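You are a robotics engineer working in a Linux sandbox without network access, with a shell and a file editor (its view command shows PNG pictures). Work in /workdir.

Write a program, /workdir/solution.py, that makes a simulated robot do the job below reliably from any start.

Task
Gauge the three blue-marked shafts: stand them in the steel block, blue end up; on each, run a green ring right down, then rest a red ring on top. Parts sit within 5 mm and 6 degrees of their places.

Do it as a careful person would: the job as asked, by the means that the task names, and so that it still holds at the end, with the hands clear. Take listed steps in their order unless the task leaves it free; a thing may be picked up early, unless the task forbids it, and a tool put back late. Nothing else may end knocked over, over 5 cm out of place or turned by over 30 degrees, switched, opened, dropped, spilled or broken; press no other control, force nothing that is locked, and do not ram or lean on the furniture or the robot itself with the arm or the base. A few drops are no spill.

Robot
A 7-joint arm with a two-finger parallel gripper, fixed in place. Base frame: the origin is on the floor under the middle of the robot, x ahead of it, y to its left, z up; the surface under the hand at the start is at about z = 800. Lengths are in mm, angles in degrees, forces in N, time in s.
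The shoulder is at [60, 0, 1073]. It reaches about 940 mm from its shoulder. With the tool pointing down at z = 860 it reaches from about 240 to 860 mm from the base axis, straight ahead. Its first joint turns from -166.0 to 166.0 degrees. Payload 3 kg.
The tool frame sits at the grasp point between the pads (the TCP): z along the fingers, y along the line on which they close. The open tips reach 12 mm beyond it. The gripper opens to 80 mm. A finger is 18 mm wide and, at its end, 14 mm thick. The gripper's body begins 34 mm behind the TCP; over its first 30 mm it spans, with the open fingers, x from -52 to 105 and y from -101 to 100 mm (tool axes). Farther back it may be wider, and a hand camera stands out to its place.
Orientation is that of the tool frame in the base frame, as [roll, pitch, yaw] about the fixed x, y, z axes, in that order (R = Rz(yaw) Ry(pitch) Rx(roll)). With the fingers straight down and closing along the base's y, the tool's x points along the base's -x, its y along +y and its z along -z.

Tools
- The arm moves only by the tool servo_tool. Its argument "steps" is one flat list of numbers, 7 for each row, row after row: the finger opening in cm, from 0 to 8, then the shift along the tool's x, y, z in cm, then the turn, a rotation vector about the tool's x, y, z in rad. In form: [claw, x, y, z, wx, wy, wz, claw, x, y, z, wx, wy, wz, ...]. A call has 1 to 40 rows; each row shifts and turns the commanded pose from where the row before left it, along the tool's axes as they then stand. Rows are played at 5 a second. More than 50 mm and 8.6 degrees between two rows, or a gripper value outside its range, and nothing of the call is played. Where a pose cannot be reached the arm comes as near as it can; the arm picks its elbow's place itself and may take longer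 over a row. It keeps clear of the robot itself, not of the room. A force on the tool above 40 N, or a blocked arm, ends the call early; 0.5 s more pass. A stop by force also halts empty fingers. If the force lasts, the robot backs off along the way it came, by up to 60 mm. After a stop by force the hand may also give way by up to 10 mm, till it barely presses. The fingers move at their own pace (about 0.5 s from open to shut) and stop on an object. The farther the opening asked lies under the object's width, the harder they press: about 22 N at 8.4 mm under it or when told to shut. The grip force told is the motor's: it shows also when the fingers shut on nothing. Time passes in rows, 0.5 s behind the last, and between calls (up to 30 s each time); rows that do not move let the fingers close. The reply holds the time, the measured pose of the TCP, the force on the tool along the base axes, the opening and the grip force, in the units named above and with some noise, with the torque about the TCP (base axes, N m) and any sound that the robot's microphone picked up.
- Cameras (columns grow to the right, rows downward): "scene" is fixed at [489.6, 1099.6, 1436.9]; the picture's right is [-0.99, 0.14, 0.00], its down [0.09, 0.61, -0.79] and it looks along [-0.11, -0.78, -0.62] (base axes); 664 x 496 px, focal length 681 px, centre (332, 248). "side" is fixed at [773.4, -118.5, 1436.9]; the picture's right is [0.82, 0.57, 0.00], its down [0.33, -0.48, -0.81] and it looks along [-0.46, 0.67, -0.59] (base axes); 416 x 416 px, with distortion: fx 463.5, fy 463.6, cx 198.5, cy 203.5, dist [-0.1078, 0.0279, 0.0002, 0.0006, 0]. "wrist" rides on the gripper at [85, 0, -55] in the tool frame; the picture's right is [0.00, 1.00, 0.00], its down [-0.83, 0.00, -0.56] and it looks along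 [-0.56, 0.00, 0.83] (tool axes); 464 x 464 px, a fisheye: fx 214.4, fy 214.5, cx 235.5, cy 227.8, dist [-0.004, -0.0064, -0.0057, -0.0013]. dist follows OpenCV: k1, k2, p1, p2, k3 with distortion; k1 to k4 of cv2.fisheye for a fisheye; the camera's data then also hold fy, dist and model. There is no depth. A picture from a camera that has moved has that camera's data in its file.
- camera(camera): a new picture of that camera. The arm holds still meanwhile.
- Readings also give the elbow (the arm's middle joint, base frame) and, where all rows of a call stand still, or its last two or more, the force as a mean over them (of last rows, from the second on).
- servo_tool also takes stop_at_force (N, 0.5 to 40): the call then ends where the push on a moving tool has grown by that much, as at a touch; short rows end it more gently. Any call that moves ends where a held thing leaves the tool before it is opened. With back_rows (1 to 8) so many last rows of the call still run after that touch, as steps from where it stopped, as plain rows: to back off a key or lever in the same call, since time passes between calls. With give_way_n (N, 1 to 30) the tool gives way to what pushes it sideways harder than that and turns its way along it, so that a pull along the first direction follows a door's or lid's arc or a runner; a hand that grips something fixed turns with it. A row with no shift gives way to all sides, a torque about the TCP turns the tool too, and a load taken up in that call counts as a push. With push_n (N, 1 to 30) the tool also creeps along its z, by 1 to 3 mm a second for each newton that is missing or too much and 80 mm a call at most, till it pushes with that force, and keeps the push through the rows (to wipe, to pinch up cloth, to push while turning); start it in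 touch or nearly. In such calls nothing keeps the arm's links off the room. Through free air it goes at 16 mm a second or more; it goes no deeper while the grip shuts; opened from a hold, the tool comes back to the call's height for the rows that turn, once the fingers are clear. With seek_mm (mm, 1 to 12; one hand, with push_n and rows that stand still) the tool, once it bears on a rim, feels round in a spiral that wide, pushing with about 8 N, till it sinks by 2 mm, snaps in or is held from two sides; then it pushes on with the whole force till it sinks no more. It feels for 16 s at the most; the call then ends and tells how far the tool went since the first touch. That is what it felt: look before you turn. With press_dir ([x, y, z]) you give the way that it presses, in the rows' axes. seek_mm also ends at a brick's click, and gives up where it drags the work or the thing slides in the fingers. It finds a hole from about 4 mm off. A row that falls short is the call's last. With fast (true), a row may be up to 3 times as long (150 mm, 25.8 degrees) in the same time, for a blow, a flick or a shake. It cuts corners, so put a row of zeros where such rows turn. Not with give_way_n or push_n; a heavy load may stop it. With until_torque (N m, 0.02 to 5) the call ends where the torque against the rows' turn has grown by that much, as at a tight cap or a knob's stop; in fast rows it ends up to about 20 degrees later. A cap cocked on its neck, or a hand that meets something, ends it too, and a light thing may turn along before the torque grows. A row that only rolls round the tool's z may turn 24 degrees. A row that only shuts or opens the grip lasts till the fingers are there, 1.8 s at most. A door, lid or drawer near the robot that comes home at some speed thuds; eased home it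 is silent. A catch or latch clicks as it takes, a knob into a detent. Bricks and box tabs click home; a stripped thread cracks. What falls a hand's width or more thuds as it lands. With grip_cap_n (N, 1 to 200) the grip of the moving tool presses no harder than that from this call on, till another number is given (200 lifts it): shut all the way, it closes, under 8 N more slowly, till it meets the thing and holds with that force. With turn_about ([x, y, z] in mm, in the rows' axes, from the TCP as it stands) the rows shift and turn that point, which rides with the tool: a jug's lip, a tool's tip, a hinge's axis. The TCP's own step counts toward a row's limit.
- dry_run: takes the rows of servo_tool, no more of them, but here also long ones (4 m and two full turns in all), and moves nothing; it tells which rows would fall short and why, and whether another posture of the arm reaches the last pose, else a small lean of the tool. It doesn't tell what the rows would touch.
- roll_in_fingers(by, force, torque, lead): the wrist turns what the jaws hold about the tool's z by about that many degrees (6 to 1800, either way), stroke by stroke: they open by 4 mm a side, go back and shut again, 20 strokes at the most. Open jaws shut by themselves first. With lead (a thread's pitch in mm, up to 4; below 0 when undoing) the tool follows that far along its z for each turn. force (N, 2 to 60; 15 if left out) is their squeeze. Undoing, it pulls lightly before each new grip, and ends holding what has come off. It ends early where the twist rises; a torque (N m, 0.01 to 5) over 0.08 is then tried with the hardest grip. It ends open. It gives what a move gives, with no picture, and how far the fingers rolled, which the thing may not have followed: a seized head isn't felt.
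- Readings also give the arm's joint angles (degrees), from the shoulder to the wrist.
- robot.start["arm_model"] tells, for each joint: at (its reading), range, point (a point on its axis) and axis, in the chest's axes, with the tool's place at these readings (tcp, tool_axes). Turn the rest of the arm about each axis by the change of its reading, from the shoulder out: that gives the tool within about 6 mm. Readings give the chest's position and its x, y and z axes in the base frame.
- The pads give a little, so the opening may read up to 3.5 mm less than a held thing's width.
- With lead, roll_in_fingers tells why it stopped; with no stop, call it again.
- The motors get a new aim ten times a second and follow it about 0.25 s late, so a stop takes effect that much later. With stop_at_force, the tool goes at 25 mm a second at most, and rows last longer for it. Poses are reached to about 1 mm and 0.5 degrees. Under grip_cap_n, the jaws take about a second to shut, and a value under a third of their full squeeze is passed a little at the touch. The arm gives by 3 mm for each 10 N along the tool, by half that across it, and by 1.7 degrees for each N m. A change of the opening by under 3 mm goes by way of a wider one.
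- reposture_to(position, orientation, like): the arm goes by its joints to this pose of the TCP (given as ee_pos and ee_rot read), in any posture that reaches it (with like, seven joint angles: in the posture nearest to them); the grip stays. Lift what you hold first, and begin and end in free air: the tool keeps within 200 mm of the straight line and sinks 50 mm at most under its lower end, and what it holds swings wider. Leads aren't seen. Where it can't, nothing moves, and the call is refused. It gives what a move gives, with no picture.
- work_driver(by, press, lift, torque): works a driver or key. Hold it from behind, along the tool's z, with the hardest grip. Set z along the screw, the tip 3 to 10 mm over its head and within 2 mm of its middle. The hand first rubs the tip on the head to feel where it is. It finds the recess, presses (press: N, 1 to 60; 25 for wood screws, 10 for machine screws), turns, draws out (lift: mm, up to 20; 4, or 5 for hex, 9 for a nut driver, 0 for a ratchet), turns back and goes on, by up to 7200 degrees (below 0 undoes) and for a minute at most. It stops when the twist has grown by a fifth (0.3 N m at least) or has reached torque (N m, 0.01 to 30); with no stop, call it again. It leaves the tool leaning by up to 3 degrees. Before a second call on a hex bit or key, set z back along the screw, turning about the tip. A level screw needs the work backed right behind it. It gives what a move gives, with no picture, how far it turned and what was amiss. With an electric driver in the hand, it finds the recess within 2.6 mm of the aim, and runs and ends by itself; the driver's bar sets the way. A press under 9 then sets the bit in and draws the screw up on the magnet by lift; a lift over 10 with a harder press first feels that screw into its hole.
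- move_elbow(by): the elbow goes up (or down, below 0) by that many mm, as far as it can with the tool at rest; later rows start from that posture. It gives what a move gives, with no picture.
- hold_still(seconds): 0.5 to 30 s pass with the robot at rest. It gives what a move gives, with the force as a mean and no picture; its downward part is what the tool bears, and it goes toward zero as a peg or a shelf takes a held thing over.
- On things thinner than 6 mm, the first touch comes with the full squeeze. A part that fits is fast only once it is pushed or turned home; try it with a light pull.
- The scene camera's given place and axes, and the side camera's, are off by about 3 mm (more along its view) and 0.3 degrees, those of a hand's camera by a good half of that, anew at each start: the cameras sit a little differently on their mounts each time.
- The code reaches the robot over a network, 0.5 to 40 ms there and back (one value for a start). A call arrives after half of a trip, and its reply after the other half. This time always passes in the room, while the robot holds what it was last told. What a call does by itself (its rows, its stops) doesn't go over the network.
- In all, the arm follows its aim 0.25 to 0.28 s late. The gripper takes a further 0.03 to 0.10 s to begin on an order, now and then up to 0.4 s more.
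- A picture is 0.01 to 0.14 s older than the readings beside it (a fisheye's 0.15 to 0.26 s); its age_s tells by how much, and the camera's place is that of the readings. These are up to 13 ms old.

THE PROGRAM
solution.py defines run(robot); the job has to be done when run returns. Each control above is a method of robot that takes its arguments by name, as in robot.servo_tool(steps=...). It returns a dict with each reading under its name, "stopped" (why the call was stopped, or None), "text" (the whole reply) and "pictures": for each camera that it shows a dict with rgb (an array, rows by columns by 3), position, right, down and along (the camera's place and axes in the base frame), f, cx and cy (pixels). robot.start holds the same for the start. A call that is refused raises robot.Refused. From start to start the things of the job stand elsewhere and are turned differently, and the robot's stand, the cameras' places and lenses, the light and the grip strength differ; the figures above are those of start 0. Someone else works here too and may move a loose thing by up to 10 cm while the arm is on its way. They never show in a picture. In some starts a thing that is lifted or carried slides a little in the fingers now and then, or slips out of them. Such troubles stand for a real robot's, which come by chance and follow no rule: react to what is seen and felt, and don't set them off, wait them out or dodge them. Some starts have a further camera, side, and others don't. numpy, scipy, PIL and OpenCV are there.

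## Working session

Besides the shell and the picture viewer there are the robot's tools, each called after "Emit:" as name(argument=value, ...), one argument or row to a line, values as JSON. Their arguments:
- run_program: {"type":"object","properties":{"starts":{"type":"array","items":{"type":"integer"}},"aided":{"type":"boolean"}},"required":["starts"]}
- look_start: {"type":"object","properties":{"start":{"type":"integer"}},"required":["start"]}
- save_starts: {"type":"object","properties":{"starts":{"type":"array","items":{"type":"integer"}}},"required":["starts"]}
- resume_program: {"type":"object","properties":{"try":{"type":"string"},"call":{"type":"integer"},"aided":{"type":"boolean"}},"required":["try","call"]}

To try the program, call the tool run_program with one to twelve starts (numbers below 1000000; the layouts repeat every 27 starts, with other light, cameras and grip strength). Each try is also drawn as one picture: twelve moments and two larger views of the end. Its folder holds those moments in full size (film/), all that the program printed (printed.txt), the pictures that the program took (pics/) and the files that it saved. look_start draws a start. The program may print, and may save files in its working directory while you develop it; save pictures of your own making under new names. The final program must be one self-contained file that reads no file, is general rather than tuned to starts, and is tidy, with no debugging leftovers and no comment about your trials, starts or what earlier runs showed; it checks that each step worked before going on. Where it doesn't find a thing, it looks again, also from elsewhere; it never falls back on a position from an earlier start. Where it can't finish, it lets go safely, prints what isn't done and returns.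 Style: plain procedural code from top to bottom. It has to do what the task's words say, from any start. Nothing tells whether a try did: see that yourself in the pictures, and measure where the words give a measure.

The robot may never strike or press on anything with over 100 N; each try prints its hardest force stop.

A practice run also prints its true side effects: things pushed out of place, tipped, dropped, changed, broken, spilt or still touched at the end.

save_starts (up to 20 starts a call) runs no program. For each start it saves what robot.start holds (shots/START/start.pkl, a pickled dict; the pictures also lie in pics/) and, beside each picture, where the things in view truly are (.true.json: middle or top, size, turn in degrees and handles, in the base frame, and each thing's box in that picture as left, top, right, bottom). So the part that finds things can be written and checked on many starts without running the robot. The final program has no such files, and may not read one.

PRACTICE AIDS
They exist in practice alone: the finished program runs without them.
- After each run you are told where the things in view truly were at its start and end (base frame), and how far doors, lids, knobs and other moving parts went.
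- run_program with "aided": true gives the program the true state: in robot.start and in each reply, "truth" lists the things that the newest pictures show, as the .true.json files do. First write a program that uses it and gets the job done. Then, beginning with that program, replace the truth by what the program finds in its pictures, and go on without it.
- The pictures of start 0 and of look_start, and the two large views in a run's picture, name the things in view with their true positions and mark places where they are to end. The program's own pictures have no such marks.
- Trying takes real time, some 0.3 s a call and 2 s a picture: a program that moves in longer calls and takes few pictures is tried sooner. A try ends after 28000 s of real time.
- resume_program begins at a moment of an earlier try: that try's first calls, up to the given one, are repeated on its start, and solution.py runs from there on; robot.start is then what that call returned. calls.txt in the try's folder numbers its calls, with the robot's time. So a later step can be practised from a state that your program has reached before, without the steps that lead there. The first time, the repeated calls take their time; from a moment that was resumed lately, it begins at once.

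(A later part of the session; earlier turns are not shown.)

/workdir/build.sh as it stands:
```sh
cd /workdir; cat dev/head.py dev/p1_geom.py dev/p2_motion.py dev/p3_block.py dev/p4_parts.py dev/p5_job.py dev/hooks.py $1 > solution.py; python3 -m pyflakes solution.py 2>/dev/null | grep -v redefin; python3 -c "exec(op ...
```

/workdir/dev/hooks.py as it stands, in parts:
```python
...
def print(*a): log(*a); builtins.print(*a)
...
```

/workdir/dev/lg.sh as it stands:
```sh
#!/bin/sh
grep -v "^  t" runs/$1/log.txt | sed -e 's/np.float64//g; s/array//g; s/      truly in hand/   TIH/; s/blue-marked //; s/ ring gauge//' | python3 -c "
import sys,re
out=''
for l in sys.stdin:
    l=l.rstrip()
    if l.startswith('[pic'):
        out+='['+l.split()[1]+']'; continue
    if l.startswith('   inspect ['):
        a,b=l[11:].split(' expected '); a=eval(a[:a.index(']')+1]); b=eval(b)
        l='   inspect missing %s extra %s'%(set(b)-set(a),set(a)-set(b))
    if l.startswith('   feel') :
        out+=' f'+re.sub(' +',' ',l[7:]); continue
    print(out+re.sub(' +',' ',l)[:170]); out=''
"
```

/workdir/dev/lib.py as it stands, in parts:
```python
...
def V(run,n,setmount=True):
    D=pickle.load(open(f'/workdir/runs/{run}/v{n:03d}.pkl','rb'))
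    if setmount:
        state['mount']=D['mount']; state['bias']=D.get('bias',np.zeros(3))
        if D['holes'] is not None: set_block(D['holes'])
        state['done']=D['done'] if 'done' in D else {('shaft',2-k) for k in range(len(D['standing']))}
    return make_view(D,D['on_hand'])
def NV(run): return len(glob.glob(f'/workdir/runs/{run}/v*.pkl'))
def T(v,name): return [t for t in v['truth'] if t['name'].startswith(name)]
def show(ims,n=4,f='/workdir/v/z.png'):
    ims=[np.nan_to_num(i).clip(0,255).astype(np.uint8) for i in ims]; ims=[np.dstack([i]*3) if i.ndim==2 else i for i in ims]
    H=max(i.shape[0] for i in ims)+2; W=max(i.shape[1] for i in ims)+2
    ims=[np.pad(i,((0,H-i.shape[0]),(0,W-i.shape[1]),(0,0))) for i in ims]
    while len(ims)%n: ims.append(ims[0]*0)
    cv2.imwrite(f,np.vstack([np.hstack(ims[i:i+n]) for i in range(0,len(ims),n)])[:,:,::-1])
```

Emit:
run_program(
  starts=[84,86,88,90,92],
  aided=true,
)

```text
start 84: the program ran to its end; ended at 629 s after 277 calls; force stops 0; side effects: none; picture: runs/036_start84/film.png
truly, at the start (base frame, mm): blue-marked shaft middle [357.0, 449.0, 821.0], turned -40.0 degrees; blue-marked shaft middle [385.0, 478.0, 821.0], turned -40.0 degrees; blue-marked shaft middle [412.0, 507.0, 821.0], turned -40.0 degrees; green ring gauge middle [354.0, 666.0, 805.0], turned 143.0 degrees; green ring gauge middle [299.0, 644.0, 805.0], turned 131.0 degrees; green ring gauge middle [266.0, 699.0, 805.0], turned -107.0 degrees; red ring gauge middle [581.0, 473.0, 805.0], turned 105.0 degrees; red ring gauge middle [668.0, 429.0, 805.0], turned -85.0 degrees; red ring gauge middle [599.0, 325.0, 805.0], turned -63.0 degrees; long shaft rest middle [385.0, 478.0, 811.0], turned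 -40.0 degrees; gauge block middle [479.0, 578.0, 819.0], turned -45.0 degrees; stiff lot tag middle [95.0, 746.0, 834.0], turned -45.0 degrees; notched comb middle [249.0, 776.0, 811.0], turned -45.0 degrees; tag stand middle [95.0, 746.0, 810.0], turned -45.0 degrees
truly, at the end (base frame, mm): blue-marked shaft middle [519.0, 539.0, 933.0], turned -161.0 degrees; blue-marked shaft middle [480.0, 578.0, 933.0], turned 19.0 degrees; blue-marked shaft middle [440.0, 618.0, 933.0], turned 29.0 degrees; green ring gauge middle [519.0, 539.0, 843.0], turned -145.0 degrees; green ring gauge middle [480.0, 578.0, 843.0], turned 120.0 degrees; green ring gauge middle [440.0, 618.0, 843.0], turned -155.0 degrees; red ring gauge middle [519.0, 538.0, 1050.0], turned 130.0 degrees; red ring gauge middle [479.0, 579.0, 1050.0], turned -73.0 degrees; red ring gauge middle [440.0, 618.0, 1051.0], turned -72.0 degrees; long shaft rest middle [388.0, 482.0, 811.0], turned -40.0 degrees; gauge block middle [479.0, 578.0, 819.0], turned -45.0 degrees; reject crate middle [537.0, 764.0, 837.0], turned -45.0 degrees; idle roller middle [729.0, 503.0, 850.0], turned to 0.0 degrees (shut 0.0, open 360.0); power key of the roller stand middle [709.0, 482.0, 821.0], slid to -0.0 (shut 0.0, open 2.0); notched comb middle [249.0, 776.0, 811.0], turned -45.0 degrees; driven roller middle [748.0, 522.0, 850.0], turned to 0.0 degrees (shut 0.0, open 360.0)
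truly, parts that move: idle roller turns from 0 (shut) to 360 (open) degrees: 0 at the start, 0 to 0 on the way, 0 at the end; power key of the roller stand slides from 0 (shut) to 2 (open) mm: -0 at the start, -0 to -0 on the way, -0 at the end; driven roller turns from 0 (shut) to 360 (open) degrees: 0 at the start, 0 to 0 on the way, 0 at the end; right bench drawer slides from 0 (shut) to 340 (open) mm: 0 at the start, 0 to 0 on the way, 0 at the end
Setback: a move was cut short

start 86: the program ran to its end; ended at 697 s after 324 calls; force stops 0; side effects: none; picture: runs/036_start86/film.png
truly, at the start (base frame, mm): blue-marked shaft middle [477.0, 331.0, 821.0], turned -45.0 degrees; blue-marked shaft middle [507.0, 357.0, 821.0], turned -45.0 degrees; blue-marked shaft middle [536.0, 384.0, 821.0], turned -45.0 degrees; green ring gauge middle [425.0, 512.0, 805.0], turned -168.0 degrees; green ring gauge middle [727.0, 259.0, 805.0], turned 13.0 degrees; green ring gauge middle [484.0, 593.0, 805.0], turned -149.0 degrees; red ring gauge middle [652.0, 231.0, 805.0], turned -113.0 degrees; red ring gauge middle [728.0, 166.0, 805.0], turned 108.0 degrees; red ring gauge middle [743.0, 332.0, 805.0], turned -87.0 degrees; stiff lot tag middle [237.0, 605.0, 834.0], turned -45.0 degrees; tag stand middle [237.0, 605.0, 810.0], turned -45.0 degrees; long shaft rest middle [507.0, 357.0, 811.0], turned -45.0 degrees; notched comb middle [390.0, 635.0, 811.0], turned -45.0 degrees; notched comb middle [356.0, 662.0, 811.0], turned -45.0 degrees
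truly, at the end (base frame, mm): blue-marked shaft middle [621.0, 437.0, 933.0], turned -18.0 degrees; blue-marked shaft middle [581.0, 477.0, 933.0], turned -165.0 degrees; blue-marked shaft middle [502.0, 521.0, 811.0], turned -68.0 degrees; green ring gauge middle [581.0, 477.0, 843.0], turned 145.0 degrees; green ring gauge middle [621.0, 437.0, 843.0], turned 30.0 degrees; green ring gauge middle [484.0, 593.0, 805.0], turned -149.0 degrees; red ring gauge middle [621.0, 438.0, 1051.0], turned -88.0 degrees; red ring gauge middle [728.0, 166.0, 805.0], turned 108.0 degrees; red ring gauge middle [581.0, 477.0, 1050.0], turned -82.0 degrees; long shaft rest middle [507.0, 357.0, 811.0], turned -45.0 degrees; gauge block middle [621.0, 437.0, 819.0], turned -45.0 degrees; reject crate middle [680.0, 624.0, 837.0], turned -45.0 degrees; idle roller middle [871.0, 362.0, 850.0], turned to 0.0 degrees (shut 0.0, open 360.0); power key of the roller stand middle [850.0, 341.0, 821.0], slid to -0.0 (shut 0.0, open 2.0); notched comb middle [390.0, 635.0, 811.0], turned -45.0 degrees; driven roller middle [890.0, 381.0, 850.0], turned to 0.0 degrees (shut 0.0, open 360.0)
truly, parts that move: idle roller turns from 0 (shut) to 360 (open) degrees: 0 at the start, 0 to 0 on the way, 0 at the end; power key of the roller stand slides from 0 (shut) to 2 (open) mm: -0 at the start, -0 to -0 on the way, -0 at the end; right bench drawer slides from 0 (shut) to 340 (open) mm: 0 at the start, 0 to 0 on the way, 0 at the end; driven roller turns from 0 (shut) to 360 (open) degrees: 0 at the start, 0 to 0 on the way, 0 at the end; digital scale tare button slides from 0 (shut) to 2 (open) mm: -0 at the start, -0 to -0 on the way, -0 at the end
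Setback: a move was cut short
Setback: something is in the way of the hand
Setback: something is in the way of the hand
Setback: something is in the way of the hand
Setback: something is in the way of the hand
Setback: something is in the way of the hand
Setback: something is in the way of the hand
Setback: something is in the way of the hand
Setback: something is in the way of the hand
Setback: something is in the way of the hand
Setback: something is in the way of the hand
Setback: something is in the way of the hand
Not done: shaft at the right hole
Not done: green ring at the right hole
Not done: red ring at the right hole

start 88: the program ran to its end; ended at 701 s after 308 calls; force stops 0; side effects: none; picture: runs/036_start88/film.png
truly, at the start (base frame, mm): blue-marked shaft middle [404.0, 246.0, 821.0], turned -45.0 degrees; blue-marked shaft middle [434.0, 273.0, 821.0], turned -45.0 degrees; blue-marked shaft middle [464.0, 299.0, 821.0], turned -45.0 degrees; green ring gauge middle [351.0, 430.0, 805.0], turned 116.0 degrees; green ring gauge middle [301.0, 498.0, 805.0], turned -39.0 degrees; green ring gauge middle [221.0, 521.0, 805.0], turned 9.0 degrees; red ring gauge middle [627.0, 133.0, 805.0], turned -133.0 degrees; red ring gauge middle [574.0, 320.0, 805.0], turned 33.0 degrees; red ring gauge middle [616.0, 362.0, 805.0], turned -20.0 degrees; stiff lot tag middle [95.0, 605.0, 834.0], turned -45.0 degrees; tag stand middle [95.0, 605.0, 810.0], turned -45.0 degrees; notched comb middle [249.0, 635.0, 811.0], turned -45.0 degrees; notched comb middle [215.0, 662.0, 811.0], turned -45.0 degrees; notched comb middle [188.0, 696.0, 811.0], turned -45.0 degrees; long shaft rest middle [434.0, 273.0, 811.0], turned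 -45.0 degrees; notched comb middle [154.0, 723.0, 811.0], turned -45.0 degrees
truly, at the end (base frame, mm): blue-marked shaft middle [381.0, 219.0, 805.0], turned -46.0 degrees; blue-marked shaft middle [479.0, 437.0, 933.0], turned -147.0 degrees; blue-marked shaft middle [440.0, 477.0, 933.0], turned 43.0 degrees; green ring gauge middle [479.0, 437.0, 843.0], turned 120.0 degrees; green ring gauge middle [440.0, 477.0, 843.0], turned -94.0 degrees; green ring gauge middle [221.0, 521.0, 805.0], turned 9.0 degrees; red ring gauge middle [627.0, 133.0, 805.0], turned -133.0 degrees; red ring gauge middle [440.0, 477.0, 1050.0], turned 29.0 degrees; red ring gauge middle [479.0, 437.0, 1050.0], turned 10.0 degrees; gauge block middle [479.0, 437.0, 819.0], turned -45.0 degrees; long shaft rest middle [434.0, 273.0, 811.0], turned -45.0 degrees; reject crate middle [537.0, 622.0, 837.0], turned -45.0 degrees; idle roller middle [729.0, 362.0, 850.0], turned to 0.0 degrees (shut 0.0, open 360.0); power key of the roller stand middle [708.0, 341.0, 821.0], slid to -0.0 (shut 0.0, open 2.0); notched comb middle [249.0, 635.0, 811.0], turned -45.0 degrees; driven roller middle [748.0, 381.0, 850.0], turned to 0.0 degrees (shut 0.0, open 360.0)
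truly, parts that move: idle roller turns from 0 (shut) to 360 (open) degrees: 0 at the start, 0 to 0 on the way, 0 at the end; power key of the roller stand slides from 0 (shut) to 2 (open) mm: -0 at the start, -0 to -0 on the way, -0 at the end; right bench drawer slides from 0 (shut) to 340 (open) mm: 0 at the start, 0 to 0 on the way, 0 at the end; driven roller turns from 0 (shut) to 360 (open) degrees: 0 at the start, 0 to 0 on the way, 0 at the end; digital scale tare button slides from 0 (shut) to 2 (open) mm: -0 at the start, -0 to -0 on the way, -0 at the end
Setback: a move was cut short
Setback: something is in the way of the hand
Setback: something is in the way of the hand
Setback: something is in the way of the hand
Setback: something is in the way of the hand
Setback: something is in the way of the hand
Not done: shaft at the right hole
Not done: green ring at the right hole
Not done: red ring at the right hole

start 90: the program ran to its end; ended at 671 s after 288 calls; force stops 0; side effects: none; picture: runs/036_start90/film.png
truly, at the start (base frame, mm): blue-marked shaft middle [412.0, 496.0, 821.0], turned -40.0 degrees; blue-marked shaft middle [439.0, 526.0, 821.0], turned -40.0 degrees; blue-marked shaft middle [466.0, 555.0, 821.0], turned -40.0 degrees; green ring gauge middle [268.0, 608.0, 805.0], turned -120.0 degrees; green ring gauge middle [359.0, 686.0, 805.0], turned -74.0 degrees; green ring gauge middle [373.0, 761.0, 805.0], turned -50.0 degrees; red ring gauge middle [585.0, 434.0, 805.0], turned 113.0 degrees; red ring gauge middle [636.0, 532.0, 805.0], turned -174.0 degrees; red ring gauge middle [687.0, 382.0, 805.0], turned -154.0 degrees; long shaft rest middle [439.0, 526.0, 811.0], turned -40.0 degrees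; gauge block middle [515.0, 614.0, 819.0], turned -45.0 degrees
truly, at the end (base frame, mm): blue-marked shaft middle [554.0, 574.0, 933.0], turned -121.0 degrees; blue-marked shaft middle [515.0, 614.0, 933.0], turned -149.0 degrees; blue-marked shaft middle [475.0, 653.0, 933.0], turned -40.0 degrees; green ring gauge middle [475.0, 653.0, 843.0], turned 174.0 degrees; green ring gauge middle [554.0, 574.0, 843.0], turned -47.0 degrees; green ring gauge middle [515.0, 614.0, 843.0], turned -60.0 degrees; red ring gauge middle [555.0, 574.0, 1050.0], turned 140.0 degrees; red ring gauge middle [515.0, 614.0, 1050.0], turned -158.0 degrees; red ring gauge middle [476.0, 654.0, 1050.0], turned -157.0 degrees; long shaft rest middle [438.0, 526.0, 811.0], turned -40.0 degrees; gauge block middle [515.0, 614.0, 819.0], turned -45.0 degrees; reject crate middle [573.0, 799.0, 837.0], turned -45.0 degrees; idle roller middle [765.0, 538.0, 850.0], turned to 0.0 degrees (shut 0.0, open 360.0); power key of the roller stand middle [744.0, 518.0, 821.0], slid to -0.0 (shut 0.0, open 2.0); notched comb middle [284.0, 812.0, 811.0], turned -45.0 degrees; driven roller middle [784.0, 558.0, 850.0], turned to 0.0 degrees (shut 0.0, open 360.0)
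truly, parts that move: power key of the roller stand slides from 0 (shut) to 2 (open) mm: -0 at the start, -0 to -0 on the way, -0 at the end; idle roller turns from 0 (shut) to 360 (open) degrees: 0 at the start, 0 to 0 on the way, 0 at the end; driven roller turns from 0 (shut) to 360 (open) degrees: 0 at the start, 0 to 0 on the way, 0 at the end; right bench drawer slides from 0 (shut) to 340 (open) mm: 0 at the start, 0 to 0 on the way, 0 at the end
Setback: a move was cut short

start 92: the program ran to its end; ended at 661 s after 289 calls; force stops 0; side effects: none; picture: runs/036_start92/film.png
truly, at the start (base frame, mm): blue-marked shaft middle [432.0, 226.0, 821.0], turned -42.0 degrees; blue-marked shaft middle [460.0, 254.0, 821.0], turned -42.0 degrees; blue-marked shaft middle [488.0, 282.0, 821.0], turned -42.0 degrees; green ring gauge middle [340.0, 416.0, 805.0], turned 94.0 degrees; green ring gauge middle [346.0, 508.0, 805.0], turned 153.0 degrees; green ring gauge middle [445.0, 506.0, 805.0], turned 75.0 degrees; red ring gauge middle [675.0, 188.0, 805.0], turned 34.0 degrees; red ring gauge middle [761.0, 146.0, 805.0], turned -150.0 degrees; red ring gauge middle [606.0, 95.0, 805.0], turned 112.0 degrees; long shaft rest middle [460.0, 254.0, 811.0], turned -42.0 degrees
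truly, at the end (base frame, mm): blue-marked shaft middle [589.0, 327.0, 933.0], turned 137.0 degrees; blue-marked shaft middle [550.0, 367.0, 933.0], turned 41.0 degrees; blue-marked shaft middle [510.0, 406.0, 933.0], turned -135.0 degrees; green ring gauge middle [589.0, 327.0, 843.0], turned 125.0 degrees; green ring gauge middle [550.0, 367.0, 843.0], turned 117.0 degrees; green ring gauge middle [510.0, 406.0, 843.0], turned 27.0 degrees; red ring gauge middle [589.0, 327.0, 1051.0], turned 82.0 degrees; red ring gauge middle [510.0, 407.0, 1051.0], turned -129.0 degrees; red ring gauge middle [551.0, 366.0, 1050.0], turned 149.0 degrees; long shaft rest middle [460.0, 254.0, 811.0], turned -42.0 degrees; gauge block middle [550.0, 367.0, 819.0], turned -45.0 degrees; reject crate middle [608.0, 552.0, 837.0], turned -45.0 degrees; idle roller middle [800.0, 291.0, 850.0], turned to 0.0 degrees (shut 0.0, open 360.0); power key of the roller stand middle [779.0, 270.0, 821.0], slid to -0.0 (shut 0.0, open 2.0); notched comb middle [319.0, 564.0, 811.0], turned -45.0 degrees; driven roller middle [819.0, 310.0, 850.0], turned to 0.0 degrees (shut 0.0, open 360.0)
truly, parts that move: idle roller turns from 0 (shut) to 360 (open) degrees: 0 at the start, 0 to 0 on the way, 0 at the end; power key of the roller stand slides from 0 (shut) to 2 (open) mm: -0 at the start, -0 to -0 on the way, -0 at the end; driven roller turns from 0 (shut) to 360 (open) degrees: 0 at the start, 0 to 0 on the way, 0 at the end; right bench drawer slides from 0 (shut) to 340 (open) mm: 0 at the start, 0 to 0 on the way, 0 at the end
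Setback: a move was cut short
```

```bash
cd /workdir; sh build.sh; for s in 86 88; do sh dev/lg.sh 036_start$s | sed -n '/INJECTED/,/green/p' | cut -c1-200 | head -22; N=7 python3 dev/odd.py 036_start$s | cut -c1-120; done; python3 - <<'E'
exec(open('dev/lib.py').read())
ims=[]
for run in ('036_start86','036_start88'):
    ns=[n for n in range(NV(run)) if V(run,n)['who']=='pick_shaft']
    for n in (ns[-1]-1,ns[-1]): ims.append(V(run,n)['img'])
    print([(t['centre'],t['yaw'],t['tilt'],t['foot_top_z']) for t in T(V(run,ns[-1]),'blue')])
show(ims,2)
E
```

```text
 INJECTED glide<stand_shaft 0 0.65 [ 555.9 414.4 1093.7 107.36 27. ]
Setback: a move was cut short
[25] inspect missing set() extra set() {0, 1, 2} {}
== step shaft 2
[26][27] shaft [466.84 612.11 818.16] 0.2938271129516601 [111.66 3.5 ] 0.5580439
[28]Setback: something is in the way of the hand
[29] inspect missing set() extra set() {0, 1, 2} {}
== step shaft 2
[30][31] shaft [466.87 612.01 818.33] 0.3182158502288509 [111.78 4.1 ] 0.560866
[32]Setback: something is in the way of the hand
[33] inspect missing set() extra set() {0, 1, 2} {}
== step shaft 2
[34][35] shaft [467.05 612.93 816.98] 0.4159449359665598 [111.72 3.8 ] 0.5577806
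[36]Setback: something is in the way of the hand
[37] inspect missing set() extra set() {0, 1, 2} {}
== step shaft 2
[38][39] shaft [437.86 426.84 822.46] 0.029101413273304053 [134.76 -0.36] 0.6398743
[40][41] TIH shaft [-1.8 39.7 -0.5] [477. 331. 821.] -45.0 15 [815.0, 827.0]
 TIH shaft [-0. -0.6 0.4] [507. 358. 821.] -45.0 11 [815.0, 827.0]
[42] TIH shaft [0.8 0.4 1.8] [ 582. 477. 1004.] -125.0 90 [879.0, 1129.0]
 f [ -0.27 0.22 825.82] depth [ -0.49 1.72 -29.78]
[43] inspect missing set() extra set() {0, 1} {}
036_start86 s2:0 s2:0 s2:0 s2:0 s2:1 s1:1 s0:0 s0:0 s0:0 s0:0 s0:0 s0:0 g1:0 g1:0 g1:1 g2:2 r1:1 r2:1 | ease 1 aside 1 c
        inspect missing set() extra {('green', 0), ('green', 1)} set() {}
     Setback: a move was cut short
      t185 c79 follow<follow<lower_to<take [502.4 520.3 847.2 111.5 -30.3] gap 24.0 [61, 50, -7, 75, -20, 72, -46] stopp
     Setback: something is in the way of the hand
      t204 c90 follow<follow<lower_to<take [504.6 520.3 847.8 111.5 -29.7] gap 24.1 [61, 49, -8, 76, -19, 71, -47] stopp
     Setback: something is in the way of the hand
      t223 c101 follow<follow<lower_to<take [504.1 519.5 848.5 111.5 -30.1] gap 23.6 [62, 50, -8, 75, -18, 72, -47] stop
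 INJECTED glide<stand_shaft 2 0.14 [ 404.4 243.1 1068. 135.26 -32.2 ]
Setback: a move was cut short
[44] inspect missing set() extra set() {0} {}
== step shaft 0
[45][46] shaft [312.1 288.57 806.2 ] 0.5201345695224202 [134.84 2.28] 0.4667682
[47]Setback: something is in the way of the hand
[48] inspect missing set() extra set() {0} {}
== step shaft 0
[49][50] shaft [311.8 289.49 805.08] 0.16478180530880937 [134.9 3. ] 0.4727174
[51]Setback: something is in the way of the hand
[52] inspect missing set() extra set() {0} {}
== step shaft 0
[53][54] shaft [311.83 289.21 804.64] 0.07264584750750958 [134.9 2.52] 0.4716875
[55]Setback: something is in the way of the hand
[56] inspect missing set() extra set() {0} {}
== step shaft 0
[57][58] shaft [311.81 288.88 805.76] 0.030516260413409692 [134.88 2.18] 0.45646793
[59]Setback: something is in the way of the hand
[60] inspect missing set() extra set() {0} {}
== step shaft 0
[61][62] shaft [312.17 289.1 805.59] 0.00990559775240488 [134.72 0.84] 0.47457483
[63]Setback: something is in the way of the hand
036_start88 s2T:5 s1T:5 s0:0 s0:0 s0:0 s0:0 s0:0 s0:0 g1:2 g2:2 r1:2 r2:1 | ease 3 aside 2 costs [17, 0, 0, 0, 0, 0] let
        inspect missing set() extra {('green', 0), ('green', 1)} set() {}
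     Setback: a move was cut short
      t381 c161 shift<lower_to<take<pick_shaft [382.9 217.7 820.2 134.5 -34.2] gap 24.0 [59, 10, -17, 151, -63, 35, -33]
     Setback: something is in the way of the hand
      t404 c173 shift<lower_to<take<pick_shaft [382.6 219.6 820.1 135. -30.7] gap 24.4 [55, 9, -15, 152, -62, 32, -36] s
     Setback: something is in the way of the hand
      t427 c185 shift<lower_to<take<pick_shaft [381.9 218.9 820.1 134.7 -34. ] gap 24.5 [52, 9, -10, 151, -65, 36, -32] 
[([620.0, 437.0, 933.0], -151.0, 90, [808.0, 1058.0]), ([581.0, 477.0, 933.0], 136.0, 90, [808.0, 1058.0]), ([502.0, 521.0, 811.0], -68.0, 50, [797.0, 826.0])]
[([381.0, 219.0, 805.0], -46.0, 155, [798.0, 812.0]), ([479.0, 437.0, 933.0], 63.0, 90, [808.0, 1058.0]), ([439.0, 477.0, 933.0], 168.0, 90, [808.0, 1058.0])]
```

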